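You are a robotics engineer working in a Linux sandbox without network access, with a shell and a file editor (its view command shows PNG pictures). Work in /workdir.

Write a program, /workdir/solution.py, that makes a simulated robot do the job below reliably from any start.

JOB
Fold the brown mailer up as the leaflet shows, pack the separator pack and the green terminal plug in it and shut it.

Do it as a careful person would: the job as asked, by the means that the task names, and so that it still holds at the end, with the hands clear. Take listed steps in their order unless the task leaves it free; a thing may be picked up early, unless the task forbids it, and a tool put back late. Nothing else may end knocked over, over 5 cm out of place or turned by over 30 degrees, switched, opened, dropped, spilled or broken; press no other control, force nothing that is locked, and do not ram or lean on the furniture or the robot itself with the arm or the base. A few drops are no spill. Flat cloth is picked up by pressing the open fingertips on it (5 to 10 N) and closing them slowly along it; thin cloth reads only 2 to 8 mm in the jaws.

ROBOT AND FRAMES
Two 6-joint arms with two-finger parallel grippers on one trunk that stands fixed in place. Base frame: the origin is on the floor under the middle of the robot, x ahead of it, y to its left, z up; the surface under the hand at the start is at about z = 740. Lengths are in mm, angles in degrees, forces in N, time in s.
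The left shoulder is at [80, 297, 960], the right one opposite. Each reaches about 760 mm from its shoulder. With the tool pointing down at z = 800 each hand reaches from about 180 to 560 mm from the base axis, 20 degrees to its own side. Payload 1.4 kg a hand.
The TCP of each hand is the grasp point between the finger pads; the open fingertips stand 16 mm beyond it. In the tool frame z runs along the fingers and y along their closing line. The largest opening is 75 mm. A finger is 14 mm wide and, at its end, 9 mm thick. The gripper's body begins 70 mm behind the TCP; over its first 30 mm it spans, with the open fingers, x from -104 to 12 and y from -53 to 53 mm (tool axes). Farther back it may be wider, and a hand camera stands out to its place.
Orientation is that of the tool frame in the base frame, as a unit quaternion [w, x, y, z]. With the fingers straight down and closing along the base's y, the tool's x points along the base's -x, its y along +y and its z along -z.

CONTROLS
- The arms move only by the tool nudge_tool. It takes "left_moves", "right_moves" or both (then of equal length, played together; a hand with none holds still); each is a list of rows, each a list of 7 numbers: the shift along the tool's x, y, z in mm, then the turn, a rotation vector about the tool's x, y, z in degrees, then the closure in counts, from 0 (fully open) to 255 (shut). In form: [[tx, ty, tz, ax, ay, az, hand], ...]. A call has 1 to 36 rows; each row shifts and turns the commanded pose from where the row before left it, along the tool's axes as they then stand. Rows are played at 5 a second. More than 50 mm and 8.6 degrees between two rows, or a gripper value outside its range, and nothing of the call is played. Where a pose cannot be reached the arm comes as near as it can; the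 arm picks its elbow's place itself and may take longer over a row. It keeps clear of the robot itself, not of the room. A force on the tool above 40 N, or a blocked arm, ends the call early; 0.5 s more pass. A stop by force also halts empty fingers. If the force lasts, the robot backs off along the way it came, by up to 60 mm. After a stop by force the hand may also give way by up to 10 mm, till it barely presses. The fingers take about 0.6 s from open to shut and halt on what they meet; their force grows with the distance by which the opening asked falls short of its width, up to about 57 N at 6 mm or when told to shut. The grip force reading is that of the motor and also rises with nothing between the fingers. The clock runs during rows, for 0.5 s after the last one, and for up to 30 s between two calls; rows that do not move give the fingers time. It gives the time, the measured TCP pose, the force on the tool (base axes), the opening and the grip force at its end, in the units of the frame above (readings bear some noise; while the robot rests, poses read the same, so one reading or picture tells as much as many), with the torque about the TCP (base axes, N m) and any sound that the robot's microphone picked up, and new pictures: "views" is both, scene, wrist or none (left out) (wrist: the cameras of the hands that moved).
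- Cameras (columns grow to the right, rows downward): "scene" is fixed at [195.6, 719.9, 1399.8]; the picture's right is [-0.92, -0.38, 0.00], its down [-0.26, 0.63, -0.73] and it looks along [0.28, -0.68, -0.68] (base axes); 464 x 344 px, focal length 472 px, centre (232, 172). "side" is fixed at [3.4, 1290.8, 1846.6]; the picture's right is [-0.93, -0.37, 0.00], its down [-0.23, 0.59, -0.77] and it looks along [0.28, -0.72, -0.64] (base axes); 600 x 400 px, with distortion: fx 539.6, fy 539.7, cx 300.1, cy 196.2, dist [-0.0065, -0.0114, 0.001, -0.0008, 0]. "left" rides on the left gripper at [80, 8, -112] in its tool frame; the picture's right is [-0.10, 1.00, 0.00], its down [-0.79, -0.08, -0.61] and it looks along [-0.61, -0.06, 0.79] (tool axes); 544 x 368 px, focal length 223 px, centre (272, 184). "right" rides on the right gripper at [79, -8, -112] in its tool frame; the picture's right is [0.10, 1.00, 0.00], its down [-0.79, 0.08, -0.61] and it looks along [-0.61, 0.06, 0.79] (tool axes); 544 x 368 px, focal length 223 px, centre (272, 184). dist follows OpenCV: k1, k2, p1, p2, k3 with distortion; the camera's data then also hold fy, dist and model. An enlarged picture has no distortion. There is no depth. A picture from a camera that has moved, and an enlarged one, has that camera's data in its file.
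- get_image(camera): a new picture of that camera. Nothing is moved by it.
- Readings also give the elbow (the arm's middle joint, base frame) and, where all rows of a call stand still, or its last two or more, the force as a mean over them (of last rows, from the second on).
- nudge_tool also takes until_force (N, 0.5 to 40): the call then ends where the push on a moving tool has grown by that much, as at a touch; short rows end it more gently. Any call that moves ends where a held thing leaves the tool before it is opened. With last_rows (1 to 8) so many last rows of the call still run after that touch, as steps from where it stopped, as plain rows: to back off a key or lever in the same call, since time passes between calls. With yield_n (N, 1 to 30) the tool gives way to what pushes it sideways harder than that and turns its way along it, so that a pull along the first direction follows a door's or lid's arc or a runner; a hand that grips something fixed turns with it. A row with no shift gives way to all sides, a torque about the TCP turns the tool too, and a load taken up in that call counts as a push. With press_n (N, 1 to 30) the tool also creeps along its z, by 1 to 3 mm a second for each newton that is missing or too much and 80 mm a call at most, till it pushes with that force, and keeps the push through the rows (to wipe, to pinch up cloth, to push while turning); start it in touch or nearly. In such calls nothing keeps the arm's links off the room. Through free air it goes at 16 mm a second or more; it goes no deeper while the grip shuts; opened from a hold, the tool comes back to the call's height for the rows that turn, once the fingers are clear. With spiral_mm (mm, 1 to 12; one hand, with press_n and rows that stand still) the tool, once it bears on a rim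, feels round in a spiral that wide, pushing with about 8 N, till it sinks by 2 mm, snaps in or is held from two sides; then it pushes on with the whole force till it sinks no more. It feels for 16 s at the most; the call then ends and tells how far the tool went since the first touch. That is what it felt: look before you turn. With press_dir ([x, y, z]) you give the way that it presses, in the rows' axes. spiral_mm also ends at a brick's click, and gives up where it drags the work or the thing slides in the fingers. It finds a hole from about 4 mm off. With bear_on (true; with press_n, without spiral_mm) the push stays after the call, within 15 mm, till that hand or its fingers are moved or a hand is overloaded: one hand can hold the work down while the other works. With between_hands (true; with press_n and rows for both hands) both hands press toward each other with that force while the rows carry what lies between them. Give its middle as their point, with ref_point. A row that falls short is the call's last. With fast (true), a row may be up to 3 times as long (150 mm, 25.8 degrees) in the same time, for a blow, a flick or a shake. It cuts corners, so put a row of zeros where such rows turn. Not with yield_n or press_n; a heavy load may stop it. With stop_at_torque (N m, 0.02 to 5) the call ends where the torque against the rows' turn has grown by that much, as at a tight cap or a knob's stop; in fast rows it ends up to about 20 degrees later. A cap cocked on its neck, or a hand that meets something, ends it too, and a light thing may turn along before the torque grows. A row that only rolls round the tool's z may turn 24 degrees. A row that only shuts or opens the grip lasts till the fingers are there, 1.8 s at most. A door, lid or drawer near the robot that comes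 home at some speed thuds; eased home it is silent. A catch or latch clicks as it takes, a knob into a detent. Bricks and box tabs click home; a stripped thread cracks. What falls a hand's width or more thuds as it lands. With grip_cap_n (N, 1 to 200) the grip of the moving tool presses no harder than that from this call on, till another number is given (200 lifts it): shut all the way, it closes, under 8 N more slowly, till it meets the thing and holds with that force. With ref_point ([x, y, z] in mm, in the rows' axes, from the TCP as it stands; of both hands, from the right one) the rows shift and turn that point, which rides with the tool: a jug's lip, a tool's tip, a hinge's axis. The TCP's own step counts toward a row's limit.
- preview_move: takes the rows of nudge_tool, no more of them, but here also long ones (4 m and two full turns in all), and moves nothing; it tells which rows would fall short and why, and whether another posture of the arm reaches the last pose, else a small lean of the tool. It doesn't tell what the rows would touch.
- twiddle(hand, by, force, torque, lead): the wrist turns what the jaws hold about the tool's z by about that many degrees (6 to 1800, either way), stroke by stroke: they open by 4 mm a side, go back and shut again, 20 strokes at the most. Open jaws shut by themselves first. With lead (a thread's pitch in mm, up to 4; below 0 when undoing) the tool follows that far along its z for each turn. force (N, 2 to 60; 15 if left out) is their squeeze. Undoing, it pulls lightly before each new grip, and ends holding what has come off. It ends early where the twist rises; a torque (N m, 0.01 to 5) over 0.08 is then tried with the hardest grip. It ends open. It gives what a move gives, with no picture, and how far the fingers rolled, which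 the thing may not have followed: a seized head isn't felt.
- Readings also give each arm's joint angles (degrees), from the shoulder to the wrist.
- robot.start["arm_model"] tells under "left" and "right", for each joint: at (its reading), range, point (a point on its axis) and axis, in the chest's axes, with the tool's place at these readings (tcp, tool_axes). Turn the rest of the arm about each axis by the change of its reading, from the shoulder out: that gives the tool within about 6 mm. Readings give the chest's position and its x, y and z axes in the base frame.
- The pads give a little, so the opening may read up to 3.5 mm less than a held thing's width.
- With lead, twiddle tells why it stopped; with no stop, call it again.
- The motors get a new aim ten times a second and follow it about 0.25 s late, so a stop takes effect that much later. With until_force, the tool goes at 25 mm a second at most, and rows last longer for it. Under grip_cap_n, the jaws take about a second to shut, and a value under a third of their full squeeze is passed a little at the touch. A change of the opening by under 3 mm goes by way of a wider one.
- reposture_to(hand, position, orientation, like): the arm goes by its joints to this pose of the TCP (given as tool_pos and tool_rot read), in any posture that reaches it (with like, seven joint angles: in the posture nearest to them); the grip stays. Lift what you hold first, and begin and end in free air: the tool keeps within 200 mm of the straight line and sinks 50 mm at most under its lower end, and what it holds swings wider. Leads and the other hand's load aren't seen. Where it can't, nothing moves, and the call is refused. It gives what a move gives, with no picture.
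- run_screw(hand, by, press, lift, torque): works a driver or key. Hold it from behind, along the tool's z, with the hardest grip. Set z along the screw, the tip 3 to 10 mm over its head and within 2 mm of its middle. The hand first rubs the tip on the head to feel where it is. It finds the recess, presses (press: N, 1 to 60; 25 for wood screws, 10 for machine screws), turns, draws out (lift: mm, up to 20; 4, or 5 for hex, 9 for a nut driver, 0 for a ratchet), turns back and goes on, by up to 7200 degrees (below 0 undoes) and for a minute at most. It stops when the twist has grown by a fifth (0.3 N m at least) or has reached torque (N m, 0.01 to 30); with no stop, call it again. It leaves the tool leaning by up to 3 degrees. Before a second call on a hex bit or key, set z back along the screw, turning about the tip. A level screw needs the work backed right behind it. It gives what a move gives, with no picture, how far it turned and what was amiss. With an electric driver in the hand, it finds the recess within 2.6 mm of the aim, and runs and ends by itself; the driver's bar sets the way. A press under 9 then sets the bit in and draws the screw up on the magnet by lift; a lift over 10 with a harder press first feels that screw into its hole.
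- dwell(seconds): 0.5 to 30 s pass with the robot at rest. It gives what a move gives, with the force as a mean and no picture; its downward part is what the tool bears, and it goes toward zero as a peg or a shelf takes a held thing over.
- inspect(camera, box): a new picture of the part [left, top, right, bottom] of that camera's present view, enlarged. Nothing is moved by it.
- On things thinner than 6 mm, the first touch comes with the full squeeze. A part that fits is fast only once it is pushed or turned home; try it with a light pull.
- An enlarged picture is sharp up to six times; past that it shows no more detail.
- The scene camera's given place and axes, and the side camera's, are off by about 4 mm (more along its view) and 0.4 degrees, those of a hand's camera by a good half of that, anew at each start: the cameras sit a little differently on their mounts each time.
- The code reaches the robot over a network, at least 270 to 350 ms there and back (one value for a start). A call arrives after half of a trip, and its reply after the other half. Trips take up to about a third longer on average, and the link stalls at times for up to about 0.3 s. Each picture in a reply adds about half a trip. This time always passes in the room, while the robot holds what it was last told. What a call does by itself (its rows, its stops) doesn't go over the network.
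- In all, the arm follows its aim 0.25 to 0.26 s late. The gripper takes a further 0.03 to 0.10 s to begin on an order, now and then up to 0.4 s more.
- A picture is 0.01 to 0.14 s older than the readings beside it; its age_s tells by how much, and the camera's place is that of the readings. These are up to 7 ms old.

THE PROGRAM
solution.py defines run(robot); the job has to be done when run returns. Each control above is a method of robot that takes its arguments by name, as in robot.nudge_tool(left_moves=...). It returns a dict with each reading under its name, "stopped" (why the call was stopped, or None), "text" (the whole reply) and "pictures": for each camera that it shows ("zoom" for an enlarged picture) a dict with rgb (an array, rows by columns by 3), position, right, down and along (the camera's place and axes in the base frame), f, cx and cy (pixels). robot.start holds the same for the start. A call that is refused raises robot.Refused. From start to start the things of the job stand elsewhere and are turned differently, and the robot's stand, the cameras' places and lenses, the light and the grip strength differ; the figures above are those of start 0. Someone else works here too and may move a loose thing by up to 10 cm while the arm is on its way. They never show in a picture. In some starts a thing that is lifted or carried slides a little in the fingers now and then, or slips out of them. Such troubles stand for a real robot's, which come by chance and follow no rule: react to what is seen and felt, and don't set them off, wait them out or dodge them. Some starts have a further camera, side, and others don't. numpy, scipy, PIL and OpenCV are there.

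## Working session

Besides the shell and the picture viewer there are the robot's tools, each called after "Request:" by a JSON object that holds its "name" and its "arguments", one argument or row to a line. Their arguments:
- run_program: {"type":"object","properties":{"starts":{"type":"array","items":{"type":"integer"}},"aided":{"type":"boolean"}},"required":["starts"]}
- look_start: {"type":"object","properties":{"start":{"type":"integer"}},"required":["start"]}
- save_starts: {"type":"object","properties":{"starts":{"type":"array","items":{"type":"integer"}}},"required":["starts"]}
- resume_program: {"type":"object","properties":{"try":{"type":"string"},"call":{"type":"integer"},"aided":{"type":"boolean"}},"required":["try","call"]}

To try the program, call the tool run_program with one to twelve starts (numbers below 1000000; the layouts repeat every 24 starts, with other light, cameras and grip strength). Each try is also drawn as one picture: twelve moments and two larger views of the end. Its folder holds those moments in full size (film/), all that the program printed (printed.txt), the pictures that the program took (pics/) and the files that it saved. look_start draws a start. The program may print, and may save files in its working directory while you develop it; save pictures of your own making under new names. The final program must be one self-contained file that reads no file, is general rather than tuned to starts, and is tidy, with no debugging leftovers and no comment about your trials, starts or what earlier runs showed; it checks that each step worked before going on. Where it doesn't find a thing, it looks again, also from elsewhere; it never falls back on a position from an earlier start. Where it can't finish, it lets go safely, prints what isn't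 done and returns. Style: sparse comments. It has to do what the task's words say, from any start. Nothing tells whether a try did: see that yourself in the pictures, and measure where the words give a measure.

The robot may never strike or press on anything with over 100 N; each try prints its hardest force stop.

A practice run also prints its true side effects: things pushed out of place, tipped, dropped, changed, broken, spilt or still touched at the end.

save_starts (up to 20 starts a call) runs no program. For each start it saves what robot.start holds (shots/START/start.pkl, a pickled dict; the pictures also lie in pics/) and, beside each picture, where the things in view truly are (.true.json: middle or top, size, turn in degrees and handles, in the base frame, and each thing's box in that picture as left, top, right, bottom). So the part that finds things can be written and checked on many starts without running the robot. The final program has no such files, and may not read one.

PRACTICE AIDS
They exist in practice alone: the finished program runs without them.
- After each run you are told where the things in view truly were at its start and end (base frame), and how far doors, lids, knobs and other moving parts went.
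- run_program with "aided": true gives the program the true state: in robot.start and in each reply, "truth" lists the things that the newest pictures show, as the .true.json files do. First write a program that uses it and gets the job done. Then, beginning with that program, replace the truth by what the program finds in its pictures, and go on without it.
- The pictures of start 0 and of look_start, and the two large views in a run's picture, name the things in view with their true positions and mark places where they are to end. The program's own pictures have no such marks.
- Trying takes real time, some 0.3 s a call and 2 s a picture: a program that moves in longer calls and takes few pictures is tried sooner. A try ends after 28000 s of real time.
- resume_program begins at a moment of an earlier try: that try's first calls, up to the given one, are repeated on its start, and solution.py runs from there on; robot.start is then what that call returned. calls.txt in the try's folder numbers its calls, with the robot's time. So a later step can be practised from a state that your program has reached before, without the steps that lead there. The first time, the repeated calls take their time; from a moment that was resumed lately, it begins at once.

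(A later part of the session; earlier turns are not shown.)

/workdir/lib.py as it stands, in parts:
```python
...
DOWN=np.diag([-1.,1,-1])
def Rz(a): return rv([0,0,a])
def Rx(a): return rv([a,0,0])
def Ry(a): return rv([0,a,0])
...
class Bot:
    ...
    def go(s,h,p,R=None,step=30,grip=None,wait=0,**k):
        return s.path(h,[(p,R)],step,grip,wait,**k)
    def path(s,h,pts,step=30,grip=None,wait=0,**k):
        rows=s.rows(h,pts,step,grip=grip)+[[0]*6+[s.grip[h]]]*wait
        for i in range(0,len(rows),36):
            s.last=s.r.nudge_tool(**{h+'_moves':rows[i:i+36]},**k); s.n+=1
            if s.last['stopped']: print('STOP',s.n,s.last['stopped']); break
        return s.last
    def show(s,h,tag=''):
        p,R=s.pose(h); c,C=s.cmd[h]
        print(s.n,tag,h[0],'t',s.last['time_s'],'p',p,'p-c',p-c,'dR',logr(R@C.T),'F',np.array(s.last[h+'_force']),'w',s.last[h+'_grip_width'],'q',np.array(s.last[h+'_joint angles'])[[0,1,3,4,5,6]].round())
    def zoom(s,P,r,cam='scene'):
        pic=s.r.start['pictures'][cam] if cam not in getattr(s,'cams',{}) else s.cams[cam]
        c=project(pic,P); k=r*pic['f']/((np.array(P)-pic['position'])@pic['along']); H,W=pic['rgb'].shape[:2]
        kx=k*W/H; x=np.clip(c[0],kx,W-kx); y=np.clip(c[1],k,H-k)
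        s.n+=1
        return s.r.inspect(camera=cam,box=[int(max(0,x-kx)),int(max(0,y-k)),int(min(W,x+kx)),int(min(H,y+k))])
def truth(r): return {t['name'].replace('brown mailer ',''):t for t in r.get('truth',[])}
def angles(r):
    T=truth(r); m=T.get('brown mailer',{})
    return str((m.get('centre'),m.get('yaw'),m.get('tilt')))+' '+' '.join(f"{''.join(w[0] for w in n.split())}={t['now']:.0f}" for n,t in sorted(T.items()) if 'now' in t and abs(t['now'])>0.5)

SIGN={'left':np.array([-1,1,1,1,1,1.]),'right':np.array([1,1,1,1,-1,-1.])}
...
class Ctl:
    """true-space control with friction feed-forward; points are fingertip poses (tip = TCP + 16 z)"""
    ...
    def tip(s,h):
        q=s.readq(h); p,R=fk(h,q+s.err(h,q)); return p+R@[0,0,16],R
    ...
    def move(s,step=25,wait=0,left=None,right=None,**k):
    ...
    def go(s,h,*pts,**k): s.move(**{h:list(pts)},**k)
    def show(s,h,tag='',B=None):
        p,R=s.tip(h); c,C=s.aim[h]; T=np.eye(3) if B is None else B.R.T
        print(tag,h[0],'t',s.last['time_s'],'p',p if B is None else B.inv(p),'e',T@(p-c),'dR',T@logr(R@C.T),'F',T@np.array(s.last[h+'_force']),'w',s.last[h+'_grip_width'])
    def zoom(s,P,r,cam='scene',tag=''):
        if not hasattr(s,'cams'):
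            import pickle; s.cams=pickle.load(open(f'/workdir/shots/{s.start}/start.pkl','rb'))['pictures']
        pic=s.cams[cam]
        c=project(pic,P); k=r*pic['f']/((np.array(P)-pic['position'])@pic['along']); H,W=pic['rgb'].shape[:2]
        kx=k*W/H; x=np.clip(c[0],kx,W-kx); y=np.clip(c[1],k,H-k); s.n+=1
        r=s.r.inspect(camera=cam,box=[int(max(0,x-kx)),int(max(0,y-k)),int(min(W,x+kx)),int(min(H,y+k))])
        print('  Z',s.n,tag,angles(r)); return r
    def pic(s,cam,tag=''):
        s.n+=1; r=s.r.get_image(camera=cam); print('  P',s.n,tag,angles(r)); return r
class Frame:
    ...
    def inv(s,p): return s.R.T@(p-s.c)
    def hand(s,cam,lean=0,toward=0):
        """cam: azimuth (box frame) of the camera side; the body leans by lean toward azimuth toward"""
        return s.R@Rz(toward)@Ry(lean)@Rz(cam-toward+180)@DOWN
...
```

View /workdir/view/a.png

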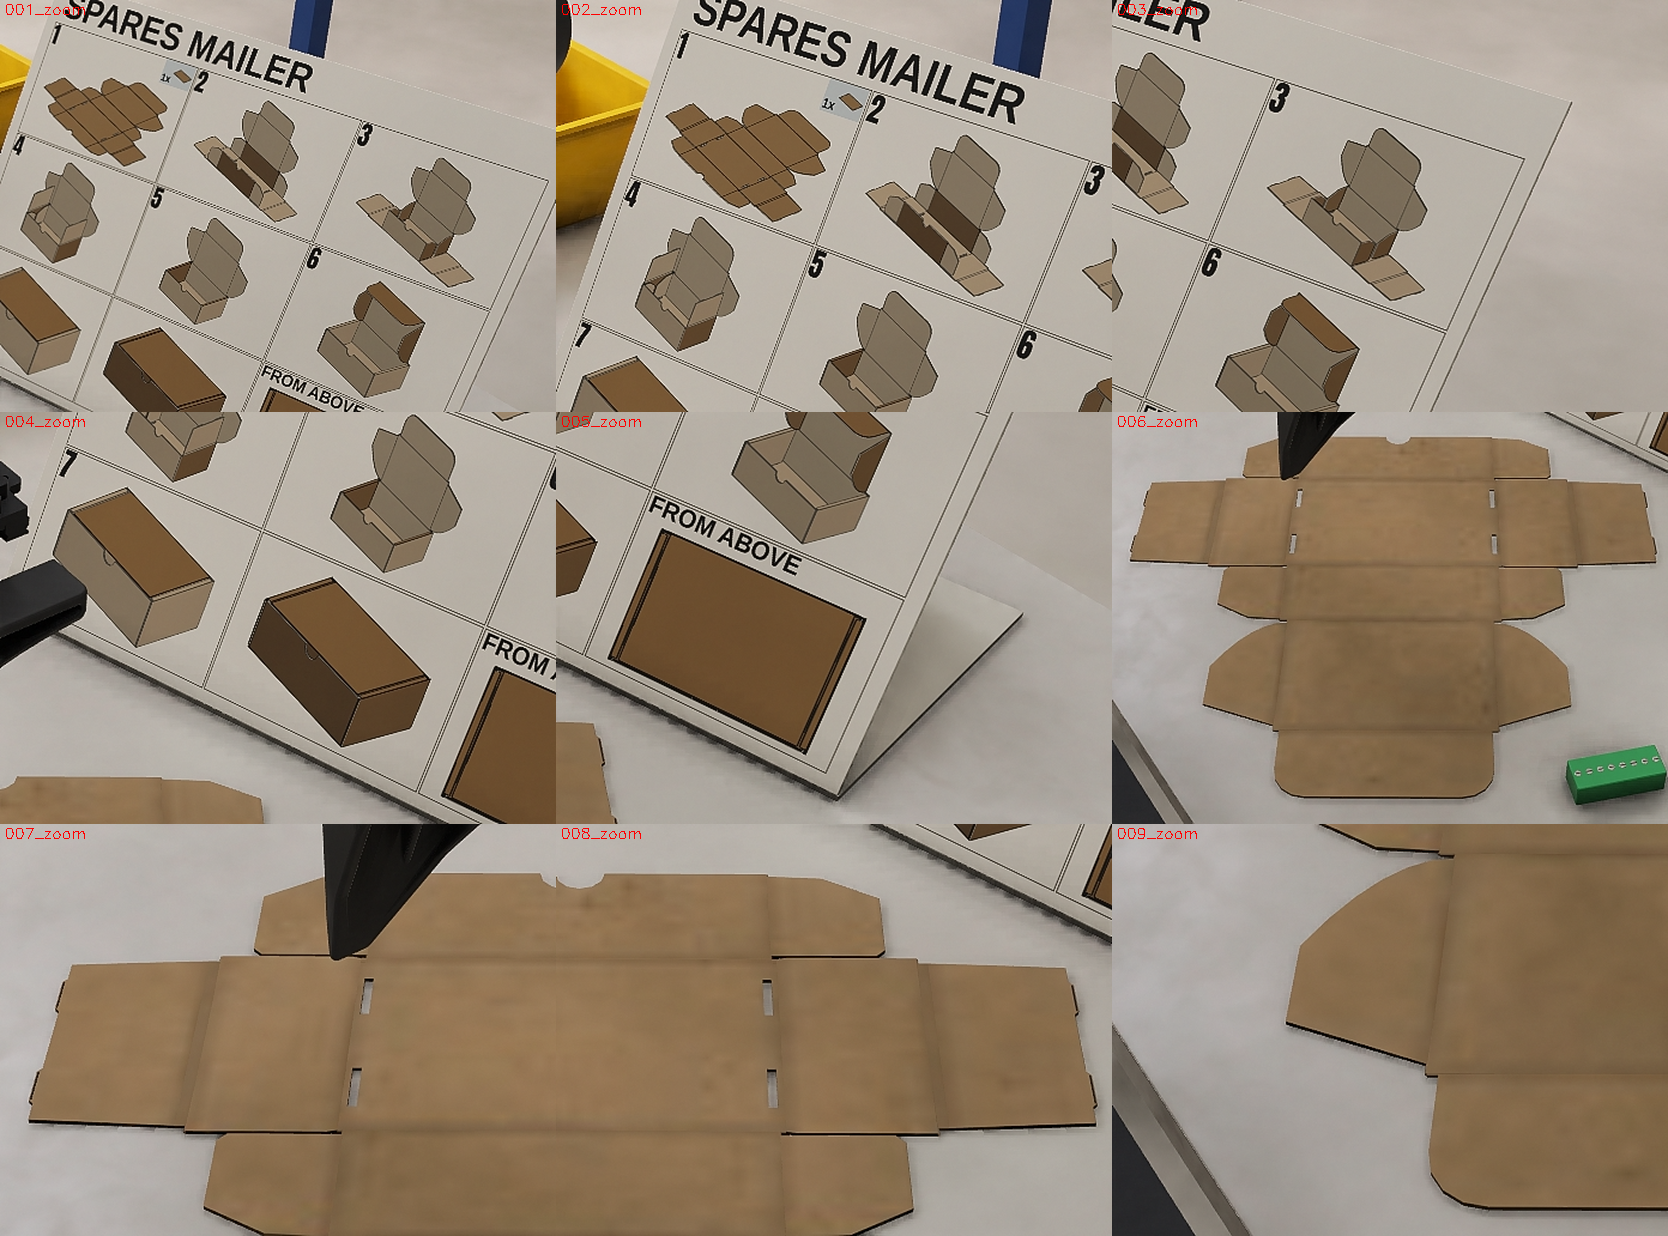

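```bash
cd /workdir && ls runs/026_start22 runs/029_start22; cat runs/026_start22/*.py 2>/dev/null | head -80; cat runs/026_start22/printed.txt | head -40; for r in 027 028 029; do echo == $r; cat runs/${r}_start22/printed.txt | cut -c1-260 | head -14; done
```

```text
runs/026_start22:
calls.txt
film
film.png
mark_a.pkl
pics
printed.txt
solution.py

runs/029_start22:
calls.txt
film
film.png
pics
printed.txt
solution.py
import sys,time,pickle; sys.path.insert(0,'/workdir')
from lib import *
def run(robot):
    c=Ctl(robot,{h:pickle.load(open(f'/workdir/cal22_{h}.pkl','rb')) for h in SIGN}); c.start=22
    B=Frame([365,-53.3],-98.0); h='right'
    c.move(left=[(B(-220,0,150),)])
    for lean,cap,u in ((20,10,45),(20,12,50),(20,10,55),(30,10,50),(10,10,50),(20,15,50),(20,10,40),(20,10,50)):
        def H(a): return B.R@Rx(-a)@Ry(lean)@Rz(180)@DOWN
        sg=np.sign((H(0)@[0,1,0])@(B.R@[0,-1,0])); tx=5*np.sign(lean)
        def R(u,v,z,a,w,g,F=(0,0,0)): return (B(u,v,z)-H(a)@[tx,-sg*w/2,0],H(a),g,B.R@np.array(F,float))
        c.ff[h]=1
        c.go(h,R(u,-40,40,-1.3,75,0),R(u,-40,5,-1.3,75,0),step=15,wait=1,grip_cap_n=200); c.settle(h)
        c.ff[h]=0
        c.go(h,R(u,-40,1,-1.3,75,0,(0,0,-18)),wait=1)
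        g=255; c.go(h,R(u,-40,1,-1.3,72,g,(0,0,-18)),wait=5,grip_cap_n=cap)
        w=c.last['right_grip_width']; a=35
        c.go(h,*[R(u,-40,1,k,w-k*.07,g,(0,0,-16)) for k in (5,11,17,23,29,35)],views='wrist'); print(angles(c.last))
        c.go(h,R(u,-40,1,a,75,0,(0,0,-12)),wait=2); c.go(h,R(u,-40,40,a,75,0)); r=c.pic('scene')
        m=truth(r)['brown mailer']; B=Frame(m['centre'],m['yaw'])
        a0=truth(r)['front wall']['now']
        if a0>12: break
    c.ff[h]=1
    HR=B.R@Ry(30)@Rz(180)@DOWN; HL=B.hand(180,35,190); U=60
    c.move(right=[(B(U,-118,70),HR,255)],grip_cap_n=200)
    def arc(a,r=60): return B(U,-53.4-r*np.cos(np.radians(a)),1+r*np.sin(np.radians(a)))+B.R@[-4,-4,-10]
    c.go(h,(B(U,-119,8),),wait=1)
    c.move(left=[(B(-45,10,60),HL,255),(B(-45,10,8),)])
    c.ff['left']=0; c.go('left',(B(-45,10,2),None,None,(0,0,-15)),wait=1); c.show('left','hold',B)
    c.go(h,(B(U,-114,8),),step=8,views='wrist'); c.show(h,'under',B)
    last=a0+4
    for a in (45,60,75,90,110,125,140):
        c.go(h,*[(arc(k),) for k in np.arange(a,last,-8)[::-1]],wait=1); print(a,'held',angles(c.last))
        back=[(arc(k),) for k in np.arange(a,max(a*.35,18),-8)]
        if a==90:
            c.go(h,*back,wait=2); print('  back',angles(c.last)); c.go(h,*back[::-1],wait=1)
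            c.last=robot.dwell(seconds=20); c.n+=1; print('held 20s',angles(c.last))
        c.go(h,*back,wait=2); print('  back',angles(c.last))
        last=max(a*.35,18)
    c.pic('scene'); c.mark('a')
    for i in range(3): print(angles(robot.dwell(seconds=15)))
([363.0, -53.0, 741.0], -98.0, 0) 
  P 16  ([363.0, -53.0, 741.0], -98.0, 0) 
([362.0, -53.0, 741.0], -98.0, 0) 
  P 32  ([362.0, -53.0, 741.0], -98.0, 0) 
([360.0, -52.0, 741.0], -98.0, 0) 
  P 47  ([360.0, -52.0, 741.0], -98.0, 0) 
([361.0, -51.0, 741.0], -99.0, 0) 
  P 61  ([361.0, -51.0, 741.0], -98.0, 0) 
([359.0, -51.0, 741.0], -99.0, 0) 
  P 77  ([359.0, -50.0, 741.0], -99.0, 0) 
([358.0, -50.0, 741.0], -99.0, 0) fw=5
  P 94  ([358.0, -50.0, 741.0], -99.0, 0) fw=5
([360.0, -51.0, 741.0], -100.0, 0) fw=44 row=1
  P 108  ([361.0, -51.0, 741.0], -100.0, 0) fw=19
hold l t 143.2 p [-51.6   4.3  -0.6] e [-6.6 -5.7 -2.6] dR [-1.3  1.4  0.4] F [-1.8 -3.1 16.4] w 0.1
under r t 144.5 p [  70.9 -124.3    5.2] e [ 10.9 -10.3  -2.8] dR [-2.6 -2.3 -0.8] F [ 4.8 -4.4  8.5] w 0.1
45 held ([361.0, -51.0, 741.0], -100.0, 0) fw=37
  back ([361.0, -51.0, 741.0], -100.0, 0) fw=18
60 held ([362.0, -51.0, 741.0], -100.0, 0) fw=48
  back ([362.0, -51.0, 741.0], -100.0, 0) fw=22
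75 held ([362.0, -51.0, 741.0], -100.0, 0) fw=56
  back ([362.0, -51.0, 741.0], -99.0, 0) fw=25
90 held ([362.0, -51.0, 741.0], -99.0, 0) fw=80
  back ([362.0, -51.0, 741.0], -99.0, 0) fw=40
held 20s ([362.0, -51.0, 741.0], -99.0, 0) fw=85
  back ([362.0, -51.0, 741.0], -99.0, 0) fw=49
110 held ([362.0, -51.0, 741.0], -99.0, 0) fw=108
  back ([362.0, -51.0, 741.0], -99.0, 0) fw=56
125 held ([362.0, -51.0, 741.0], -99.0, 0) fw=122
  back ([362.0, -51.0, 741.0], -99.0, 0) fw=65
140 held ([362.0, -51.0, 741.0], -99.0, 0) fw=123
  back ([362.0, -51.0, 741.0], -99.0, 0) fw=69
  P 152  ([362.0, -51.0, 741.0], -99.0, 0) fw=69
MARK a call 152
([362.0, -51.0, 741.0], -99.0, 0) fw=69
([362.0, -51.0, 741.0], -99.0, 0) fw=69
([363.0, -51.0, 741.0], -99.0, 0) fw=69
== 027
pad tilt 0 [(-40, "the arm would meet the robot's body"), (-30, "the arm would meet the robot's body"), (-20, "the arm would meet the robot's body"), (-10, "the arm would meet the robot's body"), (-5, "the arm would meet the robot's body"), (0, "the arm would 
pad tilt 20 [(-40, "the arm would meet the robot's body"), (-30, "the arm would meet the robot's body"), (-20, "the arm would meet the robot's body"), (-10, "the arm would meet the robot's body"), (-5, "the arm would meet the robot's body"), (0, "the arm would
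lean [(-40, 'joint 4 at its end (1 is at the shoulder)'), (-30, 'joint 4 at its end (1 is at the shoulder)'), (-20, "the arm would meet the robot's body"), (-10, "the arm would meet the robot's body"), (-5, "the arm would meet the robot's body"), (0, "the arm 
== 028
pad tilt 0 [(-40, 862.08), (-30, 860.92), (-20, 860.92), (-10, 859.58), (-5, 858.58), (0, 857.92), (3, 857.92), (6, 857.58), (10, 857.58), (15, 857.58), (20, (1, 1, 'the arm')), (25, 857.92), (30, 856.42), (40, 856.08)]
pad tilt 20 [(-40, 863.42), (-30, 862.08), (-20, 863.08), (-10, 861.58), (-5, 860.92), (0, 860.08), (3, 860.08), (6, 860.08), (10, 860.08), (15, 860.08), (20, 860.08), (25, 859.75), (30, 858.08), (40, 858.25)]
lean [(-40, (0, 0, 'joint 4')), (-30, (0, 0, 'joint 4')), (-20, 859.92), (-10, 859.58), (-5, 858.58), (0, 857.92), (5, 858.08), (10, 857.92), (20, 860.08), (30, 860.08), (40, 860.25)]
== 029
(20, 20, 10) n+1.1 f-7 dz-1.2 g8 A0.0 | n-0.7 f-8 dz+2.8 g8 A4.3 | n-18.5 f-10 dz+9.1 g0 A0.4 | A0.4
(20, -15, 10) n+1.7 f-10 dz-1.2 g7 A0.3 | n-18.8 f-11 dz+0.8 g0 A0.2 | n-42.8 f-11 dz+3.7 g0 A0.2 | A0.5
(-15, 22, 10) n-1.1 f-5 dz-1.1 g9 A0.4 | n-22.1 f-1 dz+1.3 g0 A0.9 | n-47.8 f-2 dz+2.1 g0 A0.4 | A0.5
(0, 25, 10) n+0.1 f-10 dz-1.3 g7 A0.3 | n-0.1 f-8 dz+3.3 g11 A5.4 | n-4.3 f-11 dz+12.5 g8 A15.3 | A0.2
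(20, -15, 5) n+0.7 f-4 dz-0.7 g12 A1.2 | n-23.3 f-0 dz+1.4 g0 A1.3 | n-52.7 f-0 dz+1.1 g0 A0.3 | A0.8
(-15, 22, 5) n-2.4 f-4 dz+0.0 g3 A0.0 | n-32.6 f-1 dz+0.8 g0 A0.2 | n-59.7 f-1 dz+0.1 g0 A0.2 | A0.3
(0, 25, 5) n-0.2 f-13 dz-1.4 g6 A0.1 | n+0.2 f-13 dz+2.6 g4 A4.0 | n-19.4 f-14 dz+8.8 g0 A0.7 | A0.8
(20, 20, 5) n+1.3 f-4 dz-0.7 g0 A1.6 | n-19.8 f+3 dz+1.8 g0 A0.4 | n-49.2 f+3 dz+1.2 g0 A0.1 | A0.6
(20, -15, 18) n+1.5 f-6 dz-0.7 g14 A1.1 | n-1.8 f-4 dz+3.9 g11 A4.1 | n-26.4 f-2 dz+6.3 g0 A1.5 | A1.6
(-15, 22, 18) n-5.8 f+1 dz+0.1 g3 A0.0 | n-51.3 f+8 dz+0.0 g46 A0.2 | n-52.9 f+7 dz+0.0 g45 A0.2 | A0.1
(0, 25, 18) n-0.8 f-8 dz-0.8 g13 A0.6 | n-1.0 f-1 dz+4.1 g13 A4.6 | n-23.5 f-3 dz+7.4 g0 A1.8 | A1.9
(20, 20, 18) n+0.7 f-8 dz-0.9 g15 A2.2 | n-1.3 f-3 dz+3.1 g14 A6.6 | n-4.6 f+1 dz+12.0 g13 A16.6 | A0.7
```

```bash
cd /workdir && for r in 021 022 023 025; do grep -l "inner" runs/${r}_start22/solution.py; done; f=$(grep -l "inner" runs/02[1235]_start22/solution.py | tail -1); cat $f; cat $(dirname $f)/printed.txt | cut -c1-250 | head -30; cat tools/reach.py | head -40
```

```text
runs/021_start22/solution.py
import sys,time,pickle; sys.path.insert(0,'/workdir')
from lib import *
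def run(robot):
    c=Ctl(robot,{h:pickle.load(open(f'/workdir/cal22_{h}.pkl','rb')) for h in SIGN}); c.start=22
    B=Frame([365,-53.3],-98.0); h='right'
    c.move(left=[(B(-300,0,200),)],right=[(B(120,0,80),B.R@Rz(90)@DOWN)],views='wrist')
    def flick(B,u,v,L,names,lean,pre,cap,N,pull,z0=-1):
        def H(a): return B.R@Ry(-a)@Rx(lean)@Rz(90)@DOWN
        sg=np.sign((H(0)@[0,1,0])@(B.R@[1,0,0])); tx=5*np.sign(lean); far=u+L+4-75
        def R(z,a,w,g,F=(0,0,0)): return (B(far,v,z)-H(a)@[tx,-sg*w/2,0],H(a),g,B.R@np.array(F,float))
        def st():
            p,Q=c.tip(h); w=c.last['right_grip_width']; T=truth(c.last); m=T['brown mailer']; b=Frame(m['centre'],m['yaw'])
            a=b.inv(p+Q@[tx,sg*w/2,0]); f=b.inv(p+Q@[tx,-sg*w/2,0])
            return f"n{a[0]-u-L:+.1f} f{f[0]-u:+.0f} dz{a[2]-f[2]:+.1f} g{c.last['right_grip_force']:.0f} A{sum(T[n]['now'] for n in names):.0f}"
        c.ff[h]=1
        c.go(h,R(20,pre,75,0),R(5+z0,pre,75,0),step=15,wait=1,grip_cap_n=200); c.settle(h,n=1)
        c.ff[h]=0
        c.go(h,R(z0,pre,75,0,(0,0,-N)),wait=1); o=[st()]
        g=255; c.go(h,R(z0,pre,70,g,(-pull,0,-N)),wait=5,grip_cap_n=cap); o.append(st())
        w=c.last['right_grip_width']
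        c.go(h,*[R(z0,k,w,g,(-pull,0,-N)) for k in (1,5,10,15)]); o.append(st())
        c.go(h,R(z0,15,w,g,(-pull,0,-N)),wait=3); o.append(st().split()[-1])
        c.go(h,R(z0,15,75,0,(0,0,-N)),wait=2,grip_cap_n=200); c.go(h,R(20,0,75,0)); o.append(st().split()[-1])
        print(names[0][6:9],(lean,pre,cap,N,pull),' | '.join(o))
        m=truth(c.last)['brown mailer']; return Frame(m['centre'],m['yaw'])
    for v in ((20,-1.8,7,14,0),(20,-1.8,7,24,0),(20,-4,10,24,0),(20,-1.8,3,14,4),(0,-1.8,7,20,0),(0,-4,10,24,0),(8,-2.5,8,20,0),(-15,-2.5,8,20,0),(-28,-2.5,8,20,0),(35,-2.5,8,20,0),(20,-2.5,15,28,0),(20,-2.5,5,20,6)):
        B=flick(B,83.4,78,49.3,['right back ear'],*v,z0=-3) if v[0]>-10 else B
        B=flick(B,150.6,0,58.2,['right inner wall','right wall top'],*v)
bac (20, -1.8, 7, 14, 0) n+6.1 f-20 dz-2.0 g0 A0 | n-2.2 f-18 dz-1.5 g7 A0 | n-20.2 f-20 dz+11.7 g0 A0 | A0 | A0
inn (20, -1.8, 7, 14, 0) n+6.8 f-9 dz-2.0 g0 A0 | n-2.9 f-10 dz-1.4 g6 A1 | n-9.0 f-11 dz+15.7 g9 A19 | A19 | A1
bac (20, -1.8, 7, 24, 0) n+6.8 f-19 dz-1.7 g0 A0 | n-1.3 f-19 dz-1.5 g5 A0 | n-15.3 f-18 dz+11.9 g0 A4 | A4 | A4
inn (20, -1.8, 7, 24, 0) n+5.4 f-11 dz-2.1 g0 A0 | n-2.0 f-9 dz-1.6 g4 A0 | n-8.8 f-11 dz+14.3 g10 A17 | A17 | A1
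bac (20, -4, 10, 24, 0) n+9.8 f-16 dz-3.8 g0 A4 | n-2.6 f-7 dz-1.7 g7 A4 | n-6.7 f-1 dz+11.0 g8 A21 | A21 | A5
inn (20, -4, 10, 24, 0) n+3.6 f-13 dz-5.2 g0 A0 | n-3.4 f+1 dz-1.9 g10 A0 | n-35.9 f+1 dz+4.7 g0 A0 | A0 | A0
bac (20, -1.8, 3, 14, 4) n+11.3 f-15 dz-0.9 g0 A5 | n-3.0 f-5 dz-3.2 g0 A5 | n-2.1 f+29 dz+2.1 g0 A8 | A7 | A5
inn (20, -1.8, 3, 14, 4) n+9.4 f-7 dz-0.9 g0 A0 | n-4.0 f+3 dz-3.6 g0 A0 | n-29.4 f+14 dz+1.6 g0 A0 | A0 | A0
bac (0, -1.8, 7, 20, 0) n+9.1 f-16 dz-0.6 g0 A5 | n-0.7 f-9 dz-0.4 g4 A6 | n-2.0 f+3 dz+8.7 g5 A18 | A18 | A6
inn (0, -1.8, 7, 20, 0) n+6.3 f-10 dz-1.0 g0 A1 | n+0.1 f-0 dz-0.7 g4 A1 | n-22.0 f+2 dz+7.0 g0 A0 | A0 | A0
LIMIT right [447.2 -24.7 742.7] [36.1 91.5 21.4 74.1 98.4 43.2] -14.034367919943648
LIMIT right [447.3 -24.1 745.4] [ 37.4  91.8  21.5  77.6 100.5  45.1] -26.43261951613708
LIMIT right [447.3 -24.1 745.4] [ 37.4  91.8  21.5  77.6 100.5  45.1] -26.43261951613708
LIMIT right [447.3 -24.1 745.4] [ 37.4  91.8  21.5  77.6 100.5  45.1] -26.43261951613708
LIMIT right [447.3 -24.1 745.4] [ 37.4  91.8  21.5  77.6 100.5  45.1] -26.43261951613708
LIMIT right [447.3 -24.1 745.4] [ 37.4  91.8  21.5  77.6 100.5  45.1] -26.43261951613708
STOP 86 stopped in row 2 (right hand): the arm was blocked (hand on something outside); the commanded pose is now the measured one
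   >> ['stops so far: 1', 'stopped in row 2 (right hand): the arm was blocked (hand on something outside); the commanded pose is now the measured one']
LIMIT right [446.6 -28.8 746.7] [ 37.   91.5  21.4  77.3 100.5  44.8] -23.792764495741825
LIMIT right [446.6 -28.8 746.7] [ 37.   91.5  21.4  77.3 100.5  44.8] -23.792764495741825
LIMIT right [446.6 -28.8 746.7] [ 37.   91.5  21.4  77.3 100.5  44.8] -23.792764495741825
   >> ['stops so far: 1']
LIMIT right [446.6 -29.  748.9] [36.4 89.7 20.9 77.4 99.4 43.6] -17.869697066197688
LIMIT right [446.6 -29.2 751.1] [35.7 87.9 20.3 77.5 98.1 42.5] -12.094368818012214
   >> ['stops so far: 1']
bac (0, -4, 10, 24, 0) n+10.8 f-15 dz-2.5 g0 A6 | n+2.4 f-13 dz-1.8 g7 A6 | n-22.8 f-34 dz+2.7 g9 A18 | A18 | A8
   >> ['stops so far: 1']
   >> ['stops so far: 1']
   >> ['stops so far: 1']
   >> ['stops so far: 1']
import sys; sys.path.insert(0,'/workdir')
from lib import *
for c in ((280,0),(330,0),(380,0)):
  B=Frame(c,-90); print('centre',c)
  for P in ((0,-60,40),(0,60,40),(90,0,40),(-60,0,40),(0,130,100)):
    print(' P',P,end=' ')
    for t in range(0,360,45):
        best=0
        for l in range(0,91,5):
            if max(ik('right',B(*P)-B.hand(cam,l,t)@[0,0,16],B.hand(cam,l,t))[1] for cam in range(0,360,30))>3: best=l
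            else: break
        print(f'{t}:{best}',end=' ')
    print()
```

```bash
cd /workdir
cat > solution.py <<'E'
import sys,time,pickle; sys.path.insert(0,'/workdir')
from lib import *
def run(robot):
    c=Ctl(robot,{h:pickle.load(open(f'/workdir/cal22_{h}.pkl','rb')) for h in SIGN}); c.start=22; c.pre=False
    B=Frame([365,-53.3],-98.0); h='right'
    c.move(left=[(B(-260,0,150),)],right=[(B(30,-50,80),B.R@Rz(180)@DOWN)],views='wrist')
    for l0,n,cap,u,a1 in ((0,16,7,30,3),(15,16,7,30,3),(0,16,7,0,3),(0,16,10,30,4),(15,16,10,30,2),(15,16,7,0,3),(0,16,5,30,3),(0,20,10,30,2)):
        pre=-1.5; L=60 if u else 51
        def H(a): return B.R@Rx(-a)@Ry(l0)@Rz(180)@DOWN
        sg=np.sign((H(0)@[0,1,0])@(B.R@[0,-1,0])); far=-53.4-L-4+75
        def R(z,a,w,g,F=(0,0,0)): return (B(u,far,z)-H(a)@[0,-sg*w/2,0]+B.R@Rx(-a)@[0,0,5.5*abs(np.sin(np.radians(l0)))],H(a),g,B.R@np.array(F,float))
        def st():
            p,Q=c.tip(h); w=c.last['right_grip_width']; T=truth(c.last); m=T['brown mailer']; b=Frame(m['centre'],m['yaw'])
            a=b.inv(p+Q@[0,sg*w/2,0]); f=b.inv(p+Q@[0,-sg*w/2,0])
            return f"n{-a[1]-53.4-L:+.0f} f{f[1]+53.4:.0f} dz{a[2]-f[2]:+.1f} A{T['front wall']['now']:.1f}"
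        c.ff[h]=1; N=(0,0,-n); c.at[h]=np.array([0,-sg*12,0])
        c.go(h,R(20,pre,75,0),R(4,pre,75,0),step=15,wait=1,grip_cap_n=200); c.settle(h,n=2)
        c.ff[h]=0
        c.go(h,R(1,pre,75,0,N),wait=1); o=[st()]
        for a in (a1,a1,11):
            c.at[h]=np.array([0,-sg*12,0])
            c.go(h,R(1,pre,72,255,N),wait=5,grip_cap_n=cap); w=max(c.last['right_grip_width'],62); o.append(f"[w{c.last['right_grip_width']:.0f}")
            c.at[h]=np.array([0,-sg*30,0])
            c.go(h,*[R(1,k,w,255,N) for k in np.linspace(0,a,2 if a<5 else 4)]); o.append(st())
            c.go(h,R(1,a,75,0,N),wait=1,grip_cap_n=200); c.at[h]=np.array([0,-sg*12,0])
            if a<5: c.go(h,R(1,pre-1,75,0,N),R(1,pre,75,0,N)); o.append(st()+']')
        c.go(h,R(20,0,75,0)); c.ff[h]=1
        c.go(h,R(20,0,60,50),R(0,-1,55,70,(0,0,-8)),R(20,0,55,70))
        print((l0,n,cap,u,a1),' '.join(o))
        m=truth(c.last)['brown mailer']; B=Frame(m['centre'],m['yaw'])
E
```

```text
(no output)
```

Request:
{"name": "run_program", "arguments": {
  "starts": [22],
  "aided": true
}}

```text
start 22: the program crashed; ended at 136 s after 85 calls; force stops 1, the hardest at 40 N; side effects: spares box is still touched; picture: runs/031_start22/film.png
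truly, at the start (base frame, mm): brown mailer middle [365.0, -53.0, 741.0], turned -98.0 degrees; separator pack middle [488.0, 231.0, 749.0], turned 111.0 degrees; brown mailer inside top [369.0, -54.0, 742.0], turned -98.0 degrees; green terminal plug middle [605.0, -225.0, 749.0], turned -74.0 degrees; brown mailer left front ear middle [298.0, 64.0, 741.0], turned to -0.0 degrees (shut 90.0, open 0.0); brown mailer left wall top middle [385.0, 94.0, 741.0], turned to 0.0 degrees (shut 90.0, open 0.0); brown mailer left outer wall middle [381.0, 62.0, 741.0], turned to -0.0 degrees (shut 90.0, open 0.0); brown mailer left inner wall middle [389.0, 125.0, 741.0], turned to 0.0 degrees (shut 90.0, open 0.0); brown mailer front wall middle [283.0, -42.0, 741.0], turned to 0.0 degrees (shut 90.0, open 0.0); brown mailer left back ear middle [461.0, 42.0, 741.0], turned to 0.0 degrees (shut 90.0, open 0.0); brown mailer back wall middle [448.0, -64.0, 741.0], turned to -0.0 degrees (shut 90.0, open 0.0); brown mailer left lid wing middle [544.0, 23.0, 741.0], turned to 0.0 degrees (shut 90.0, open 0.0); brown mailer right front ear middle [269.0, -148.0, 741.0], turned to -0.0 degrees (shut 90.0, open 0.0); brown mailer right outer wall middle [349.0, -168.0, 741.0], turned to -0.0 degrees (shut 90.0, open 0.0); brown mailer lid middle [529.0, -76.0, 741.0], turned to -0.0 degrees (shut 90.0, open 0.0); brown mailer right inner wall middle [340.0, -231.0, 741.0], turned to 0.0 degrees (shut 90.0, open 0.0)
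truly, at the end (base frame, mm): brown mailer middle [372.0, -65.0, 741.0], turned -98.0 degrees; separator pack middle [488.0, 231.0, 749.0], turned 111.0 degrees; brown mailer inside top [376.0, -65.0, 742.0], turned -98.0 degrees; green terminal plug middle [605.0, -225.0, 749.0], turned -74.0 degrees; brown mailer front wall middle [290.0, -53.0, 741.0], turned to 0.6 degrees (shut 90.0, open 0.0); brown mailer right front ear middle [275.0, -159.0, 742.0], turned to 0.5 degrees (shut 90.0, open 0.0); brown mailer right outer wall middle [355.0, -180.0, 741.0], turned to 0.1 degrees (shut 90.0, open 0.0); brown mailer right wall top middle [350.0, -212.0, 741.0], turned to 0.1 degrees (shut 90.0, open 0.0); brown mailer left front ear middle [307.0, 53.0, 741.0], turned to 0.3 degrees (shut 90.0, open 0.0); brown mailer right inner wall middle [345.0, -243.0, 741.0], turned to 0.0 degrees (shut 90.0, open 0.0); brown mailer back wall middle [455.0, -77.0, 741.0], turned to -0.0 degrees (shut 90.0, open 0.0); brown mailer right back ear middle [437.0, -183.0, 741.0], turned to 0.1 degrees (shut 90.0, open 0.0); brown mailer left outer wall middle [389.0, 50.0, 741.0], turned to 0.2 degrees (shut 90.0, open 0.0); brown mailer left inner wall middle [399.0, 113.0, 741.0], turned to -0.1 degrees (shut 90.0, open 0.0); brown mailer left wall top middle [394.0, 82.0, 741.0], turned to -0.1 degrees (shut 90.0, open 0.0); brown mailer left back ear middle [469.0, 29.0, 741.0], turned to 0.2 degrees (shut 90.0, open 0.0)
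truly, parts that move: brown mailer left front ear turns from 90 (shut) to 0 (open) degrees: -0 at the start, -0 to 0.3 on the way, 0.3 at the end; brown mailer left wall top turns from 90 (shut) to 0 (open) degrees: 0 at the start, -0.1 to 0 on the way, -0.1 at the end; brown mailer left outer wall turns from 90 (shut) to 0 (open) degrees: -0 at the start, -0 to 0.3 on the way, 0.2 at the end; brown mailer left inner wall turns from 90 (shut) to 0 (open) degrees: 0 at the start, -0.1 to 0 on the way, -0.1 at the end; brown mailer front wall turns from 90 (shut) to 0 (open) degrees: 0 at the start, -0.3 to 14.2 on the way, 0.6 at the end; brown mailer left back ear turns from 90 (shut) to 0 (open) degrees: 0 at the start, 0 to 0.2 on the way, 0.2 at the end; brown mailer back wall turns from 90 (shut) to 0 (open) degrees: -0 at the start, -0.2 to -0 on the way, -0 at the end; brown mailer left lid wing turns from 90 (shut) to 0 (open) degrees: 0 at the start, 0 to 0 on the way, 0 at the end
(0, 16, 7, 30, 3) n+6 f9 dz-1.0 A0.0 [w65 n-1 f6 dz+3.4 A4.7 n+9 f5 dz-0.3 A0.7] [w64 n-2 f6 dz+3.8 A5.7 n+9 f6 dz-0.4 A0.5] [w64 n-4 f7 dz+12.2 A14.2
(15, 16, 7, 30, 3) n+8 f7 dz-1.2 A0.4 [w65 n+0 f5 dz+3.7 A5.4 n+10 f5 dz-0.4 A0.7] [w64 n-1 f5 dz+3.9 A5.8 n+11 f4 dz-0.2 A0.7] [w64 n-15 f4 dz+9.4 A0.1
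(0, 16, 7, 0, 3) n+8 f16 dz-0.9 A-0.3 [w55 n-13 f0 dz+2.7 A0.1 n+23 f0 dz+2.7 A0.4] [w50 n-14 f-4 dz+2.5 A0.1 n+26 f-3 dz+3.8 A0.1] [w29 n-43 f-8 dz+0.0 A0.1
(0, 16, 10, 30, 4) n+7 f8 dz-1.0 A0.0 [w65 n-2 f6 dz+4.3 A5.9 n+10 f4 dz-0.6 A0.9] [w61 n-2 f3 dz+5.0 A7.4 n+12 f2 dz+0.2 A0.6] [w61 n-22 f1 dz+7.3 A0.2
Traceback (most recent call last):
  File "solution.py", line 28, in run
    c.go(h,R(20,0,60,50),R(0,-1,55,70,(0,0,-8)),R(20,0,55,70))
    ~~~~^^^^^^^^^^^^^^^^^^^^^^^^^^^^^^^^^^^^^^^^^^^^^^^^^^^^^^
  File "/workdir/lib.py", line 144, in go
    def go(s,h,*pts,**k): s.move(**{h:list(pts)},**k)
                          ~~~~~~^^^^^^^^^^^^^^^^^^^^^
  File "/workdir/lib.py", line 138, in move
    if s.last['stopped']: raise RuntimeError(s.last['stopped'])
                          ^^^^^^^^^^^^^^^^^^^^^^^^^^^^^^^^^^^^^
RuntimeError: stopped in row 5 (right hand): the force on the tool passed its limit at 40 N (the readings are from after the stop); the commanded pose is now the measured one
```

```bash
cd /workdir
cat >> lib.py <<'E'

def sin(a): return np.sin(np.radians(a))
def cos(a): return np.cos(np.radians(a))
class Flap:
    """frame of a flat-lying hinge: X outward, Z up"""
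    def __init__(s,B,u,v,az,L): s.c=B(u,v,0); s.R=B.R@Rz(az); s.L=L
    def __call__(s,*p): return s.c+s.R@np.array(p,float)
    def inv(s,p): return s.R.T@(p-s.c)
class Span:
    def __init__(s,c,h,F,k,lean,n=16,gap=4):
        s.c,s.h,s.F,s.k,s.l,s.n=c,h,F,k,lean,n; s.far=F.L+gap-75; s.w=72
        s.sg=np.sign((s.H(0)@[0,1,0])@F.R[:,0])
    def H(s,a): return s.F.R@Ry(-a)@Rx(-s.k*s.l)@Rz(s.k*90+180)@DOWN
    def P(s,z,a,w,g,n=0): return (s.F(s.far,0,z)+s.H(a)@[0,s.sg*w/2,0]+s.F.R@Ry(-a)@[0,0,5.5*abs(sin(s.l))],s.H(a),g,(0,0,-n))
    def over(s,z=25): return [s.P(z,-1.5,75,0)]
    def land(s):
        c,h=s.c,s.h; c.ff[h]=1; c.at[h]=np.array([0,-s.sg*12,0])
        c.go(h,s.P(4,-1.5,75,0),step=15,wait=1,grip_cap_n=200); c.settle(h,n=2); c.ff[h]=0
        c.go(h,s.P(1,-1.5,75,0,s.n),wait=1)
    def pinch(s,cap=8):
        s.c.go(s.h,s.P(1,-1.5,72,255,s.n),wait=5,grip_cap_n=cap); s.w=s.c.last[s.h+'_grip_width']; s.c.at[s.h]=np.array([0,-s.sg*30,0])
    def rock(s,*A,**k): s.a=A[-1]; s.c.go(s.h,*[s.P(1,a,s.w-max(a,0)*.07,255,s.n) for a in A],**k)
    def off(s):
        s.c.go(s.h,s.P(1,s.a,75,0,s.n*.6),wait=1,grip_cap_n=200); s.c.go(s.h,s.P(30,s.a,75,0)); s.c.ff[s.h]=1; s.c.at[s.h]=np.zeros(3)
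    def st(s):
        p,Q=s.c.tip(s.h); w=s.c.last[s.h+'_grip_width']; a=s.F.inv(p+Q@[0,s.sg*w/2,0]); f=s.F.inv(p-Q@[0,s.sg*w/2,0])
        return f"{s.h[0]} w{w:.0f} n{a[0]-s.F.L:+.0f} f{f[0]:.0f} dz{a[2]-f[2]:+.1f} "+angles(s.c.last)
def frame(r): m=truth(r)['brown mailer']; return Frame(m['centre'],m['yaw'])
E
cat > solution.py <<'E'
import sys,time,pickle; sys.path.insert(0,'/workdir')
from lib import *
def run(robot):
    c=Ctl(robot,{h:pickle.load(open(f'/workdir/cal22_{h}.pkl','rb')) for h in SIGN}); c.start=22
    B=Frame([365,-53.3],-98.0); h='right'
    c.move(left=[(B(-160,-50,120),)],right=[(B(120,-50,100),B.R@Rz(180)@DOWN)])
    for i in range(4):
        L=Span(c,'left',Flap(B,-68,-53.4,-90,59.6),-1,28); R=Span(c,'right',Flap(B,68,-53.4,-90,59.6),1,28)
        c.move(left=L.over(),right=R.over(),views='wrist')
        L.land(); R.land(); print(L.st(),R.st())
        L.pinch(); print(L.st()); L.rock(0,3.5); print(L.st())
        R.pinch(); print(R.st()); L.off(); print(R.st()); c.go('left',(B(-160,-50,100),))
        R.rock(5,11,17,23,29,33); print(R.st()); R.off(); B=frame(c.last)
        if truth(c.last)['front wall']['now']>6: break
    print(angles(c.last)); a0=truth(c.last)['front wall']['now']
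    HR=B.R@Ry(30)@Rz(180)@DOWN; HL=B.hand(180,35,190); F=Flap(B,60,-53.4,-90,59.6)
    def arc(a):
        t=np.clip((a-80)/50,0,1)
        p=np.array([59.6*cos(a)+3,0,max(59.6*sin(a)-10,5)])*(1-t)+t*np.array([47*cos(a)+4*sin(a),0,47*sin(a)+4])
        return (F(*p),)
    c.move(right=[(F(72,0,60),HR,255),(F(72,0,7),)],wait=1)
    c.move(left=[(B(-50,35,70),HL,255),(B(-50,35,8),)])
    c.ff['left']=0; c.go('left',(B(-50,35,2),None,None,(0,0,-15)),wait=1); c.show('left','hold',B)
    c.pre=False
    def to(a,b): c.go(h,*[arc(k) for k in np.linspace(a,b,int(abs(a-b)/9)+2)],wait=2)
    def fw(): return truth(c.last)['front wall']['now']
    to(a0,90); print('90',fw()); c.pic('scene')
    for a in (140,160,175,185):
        to(90,a); x=fw(); c.show(h,'',F); to(a,70); print(a,x,fw())
    c.zoom(B(0,0,30),160)
    def back(a): return (F(45*cos(a)-9*sin(a),0,45*sin(a)+2),)
    c.go(h,(F(40,0,80),),(F(-30,0,80),),back(120))
    for a in (75,60,45,25,5):
        c.go(h,*[back(k) for k in np.linspace(120,a,10)],wait=2); x=fw(); c.go(h,*[back(k) for k in np.linspace(a,120,10)],wait=2); print('back',a,x,fw())
    c.go(h,(F(-30,0,80),),(F(72,0,80),),(F(72,0,7),)); to(15,95)
    for t in (1,5,15,30,60,90):
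        for k in range(max(1,t//30)): c.last=robot.dwell(seconds=min(t,30))
        x=fw(); to(95,30); print('creep',t,x,fw()); to(30,95)
E
```

```text
(no output)
```

Request:
{"name": "run_program", "arguments": {
  "starts": [22],
  "aided": true
}}

```text
start 22: the program crashed; ended at 72 s after 65 calls; force stops 0; side effects: none; picture: runs/032_start22/film.png
truly, at the start (base frame, mm): brown mailer middle [365.0, -53.0, 741.0], turned -98.0 degrees; separator pack middle [488.0, 231.0, 749.0], turned 111.0 degrees; brown mailer inside top [369.0, -54.0, 742.0], turned -98.0 degrees; green terminal plug middle [605.0, -225.0, 749.0], turned -74.0 degrees; brown mailer left front ear middle [298.0, 64.0, 741.0], turned to -0.0 degrees (shut 90.0, open 0.0); brown mailer left wall top middle [385.0, 94.0, 741.0], turned to 0.0 degrees (shut 90.0, open 0.0); brown mailer left outer wall middle [381.0, 62.0, 741.0], turned to -0.0 degrees (shut 90.0, open 0.0); brown mailer left inner wall middle [389.0, 125.0, 741.0], turned to 0.0 degrees (shut 90.0, open 0.0); brown mailer front wall middle [283.0, -42.0, 741.0], turned to 0.0 degrees (shut 90.0, open 0.0); brown mailer left back ear middle [461.0, 42.0, 741.0], turned to 0.0 degrees (shut 90.0, open 0.0); brown mailer back wall middle [448.0, -64.0, 741.0], turned to -0.0 degrees (shut 90.0, open 0.0); brown mailer left lid wing middle [544.0, 23.0, 741.0], turned to 0.0 degrees (shut 90.0, open 0.0); brown mailer right front ear middle [269.0, -148.0, 741.0], turned to -0.0 degrees (shut 90.0, open 0.0); brown mailer right outer wall middle [349.0, -168.0, 741.0], turned to -0.0 degrees (shut 90.0, open 0.0); brown mailer lid middle [529.0, -76.0, 741.0], turned to -0.0 degrees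 (shut 90.0, open 0.0); brown mailer right inner wall middle [340.0, -231.0, 741.0], turned to 0.0 degrees (shut 90.0, open 0.0)
truly, at the end (base frame, mm): brown mailer middle [361.0, -52.0, 741.0], turned -98.0 degrees; separator pack middle [488.0, 231.0, 749.0], turned 111.0 degrees; brown mailer inside top [365.0, -52.0, 742.0], turned -98.0 degrees; green terminal plug middle [605.0, -225.0, 749.0], turned -74.0 degrees; brown mailer right front ear middle [267.0, -147.0, 750.0], turned to 0.3 degrees (shut 90.0, open 0.0); brown mailer right outer wall middle [345.0, -167.0, 741.0], turned to 0.1 degrees (shut 90.0, open 0.0); brown mailer front wall middle [280.0, -41.0, 751.0], turned to 18.9 degrees (shut 90.0, open 0.0); brown mailer right wall top middle [341.0, -199.0, 741.0], turned to -0.0 degrees (shut 90.0, open 0.0); brown mailer left front ear middle [296.0, 65.0, 750.0], turned to 0.0 degrees (shut 90.0, open 0.0); brown mailer left inner wall middle [385.0, 127.0, 741.0], turned to -0.0 degrees (shut 90.0, open 0.0); brown mailer left wall top middle [381.0, 95.0, 741.0], turned to -0.0 degrees (shut 90.0, open 0.0); brown mailer right inner wall middle [337.0, -230.0, 741.0], turned to -0.0 degrees (shut 90.0, open 0.0); brown mailer left outer wall middle [377.0, 63.0, 741.0], turned to 0.0 degrees (shut 90.0, open 0.0); brown mailer right back ear middle [428.0, -168.0, 741.0], turned to 0.3 degrees (shut 90.0, open 0.0); brown mailer back wall middle [444.0, -63.0, 741.0], turned to -0.0 degrees (shut 90.0, open 0.0); brown mailer left back ear middle [456.0, 43.0, 741.0], turned to 0.0 degrees (shut 90.0, open 0.0)
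truly, parts that move: brown mailer left front ear turns from 90 (shut) to 0 (open) degrees: -0 at the start, -0 to -0 on the way, 0 at the end; brown mailer left wall top turns from 90 (shut) to 0 (open) degrees: 0 at the start, 0 to 0 on the way, -0 at the end; brown mailer left outer wall turns from 90 (shut) to 0 (open) degrees: -0 at the start, -0 to 0.1 on the way, 0 at the end; brown mailer left inner wall turns from 90 (shut) to 0 (open) degrees: 0 at the start, 0 to 0 on the way, -0 at the end; brown mailer front wall turns from 90 (shut) to 0 (open) degrees: 0 at the start, 0 to 45.3 on the way, 18.9 at the end; brown mailer left back ear turns from 90 (shut) to 0 (open) degrees: 0 at the start, 0 to 0 on the way, 0 at the end; brown mailer back wall turns from 90 (shut) to 0 (open) degrees: -0 at the start, -0 to -0 on the way, -0 at the end; brown mailer left lid wing turns from 90 (shut) to 0 (open) degrees: 0 at the start, 0 to 0 on the way, 0 at the end
l w75 n+9 f-6 dz-0.6 ([365.0, -53.0, 741.0], -98.0, 0)  r w75 n+11 f-4 dz-0.2 ([365.0, -53.0, 741.0], -98.0, 0) 
l w66 n+4 f-2 dz-0.6 ([364.0, -52.0, 741.0], -97.0, 0) 
l w65 n+2 f-3 dz+4.9 ([364.0, -52.0, 741.0], -97.0, 0) fw=1
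r w64 n+2 f-3 dz-1.0 ([362.0, -51.0, 741.0], -96.0, 0) fw=1
r w64 n+2 f-2 dz-0.9 ([362.0, -50.0, 741.0], -96.0, 0) 
r w25 n-44 f-7 dz+12.4 ([358.0, -50.0, 741.0], -96.0, 0) fw=1
l w75 n+9 f-6 dz-0.8 ([358.0, -50.0, 741.0], -96.0, 0) fw=1 r w75 n+9 f-6 dz-0.6 ([358.0, -50.0, 741.0], -96.0, 0) fw=1
l w58 n+3 f4 dz-0.1 ([357.0, -50.0, 741.0], -96.0, 0) fw=2
l w58 n+1 f3 dz+5.6 ([357.0, -50.0, 741.0], -96.0, 0) fw=7
r w66 n+1 f-5 dz-1.4 ([357.0, -50.0, 741.0], -96.0, 0) fw=8
r w65 n+1 f-5 dz-1.4 ([357.0, -50.0, 741.0], -96.0, 0) fw=8
r w58 n-20 f-9 dz+30.5 ([361.0, -52.0, 741.0], -98.0, 0) fw=45
([361.0, -52.0, 741.0], -98.0, 0) fw=19
Traceback (most recent call last):
  File "solution.py", line 21, in run
    c.move(right=[(F(72,0,60),HR,255),(F(72,0,7),)],wait=1)
    ~~~~~~^^^^^^^^^^^^^^^^^^^^^^^^^^^^^^^^^^^^^^^^^^^^^^^^^
  File "/workdir/lib.py", line 136, in move
    if 'fall short' in t: raise RuntimeError(t)
                          ^^^^^^^^^^^^^^^^^^^^^
RuntimeError: right hand would fall short: row 8, 9, 10 (row 8: the arm would meet the robot's body; short by 28.0 mm and 3.0 degrees; no clear posture reaches the last pose from here; it does with the tool turned by [1.0, 13.0, 8.0] degrees about the base axes)
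```

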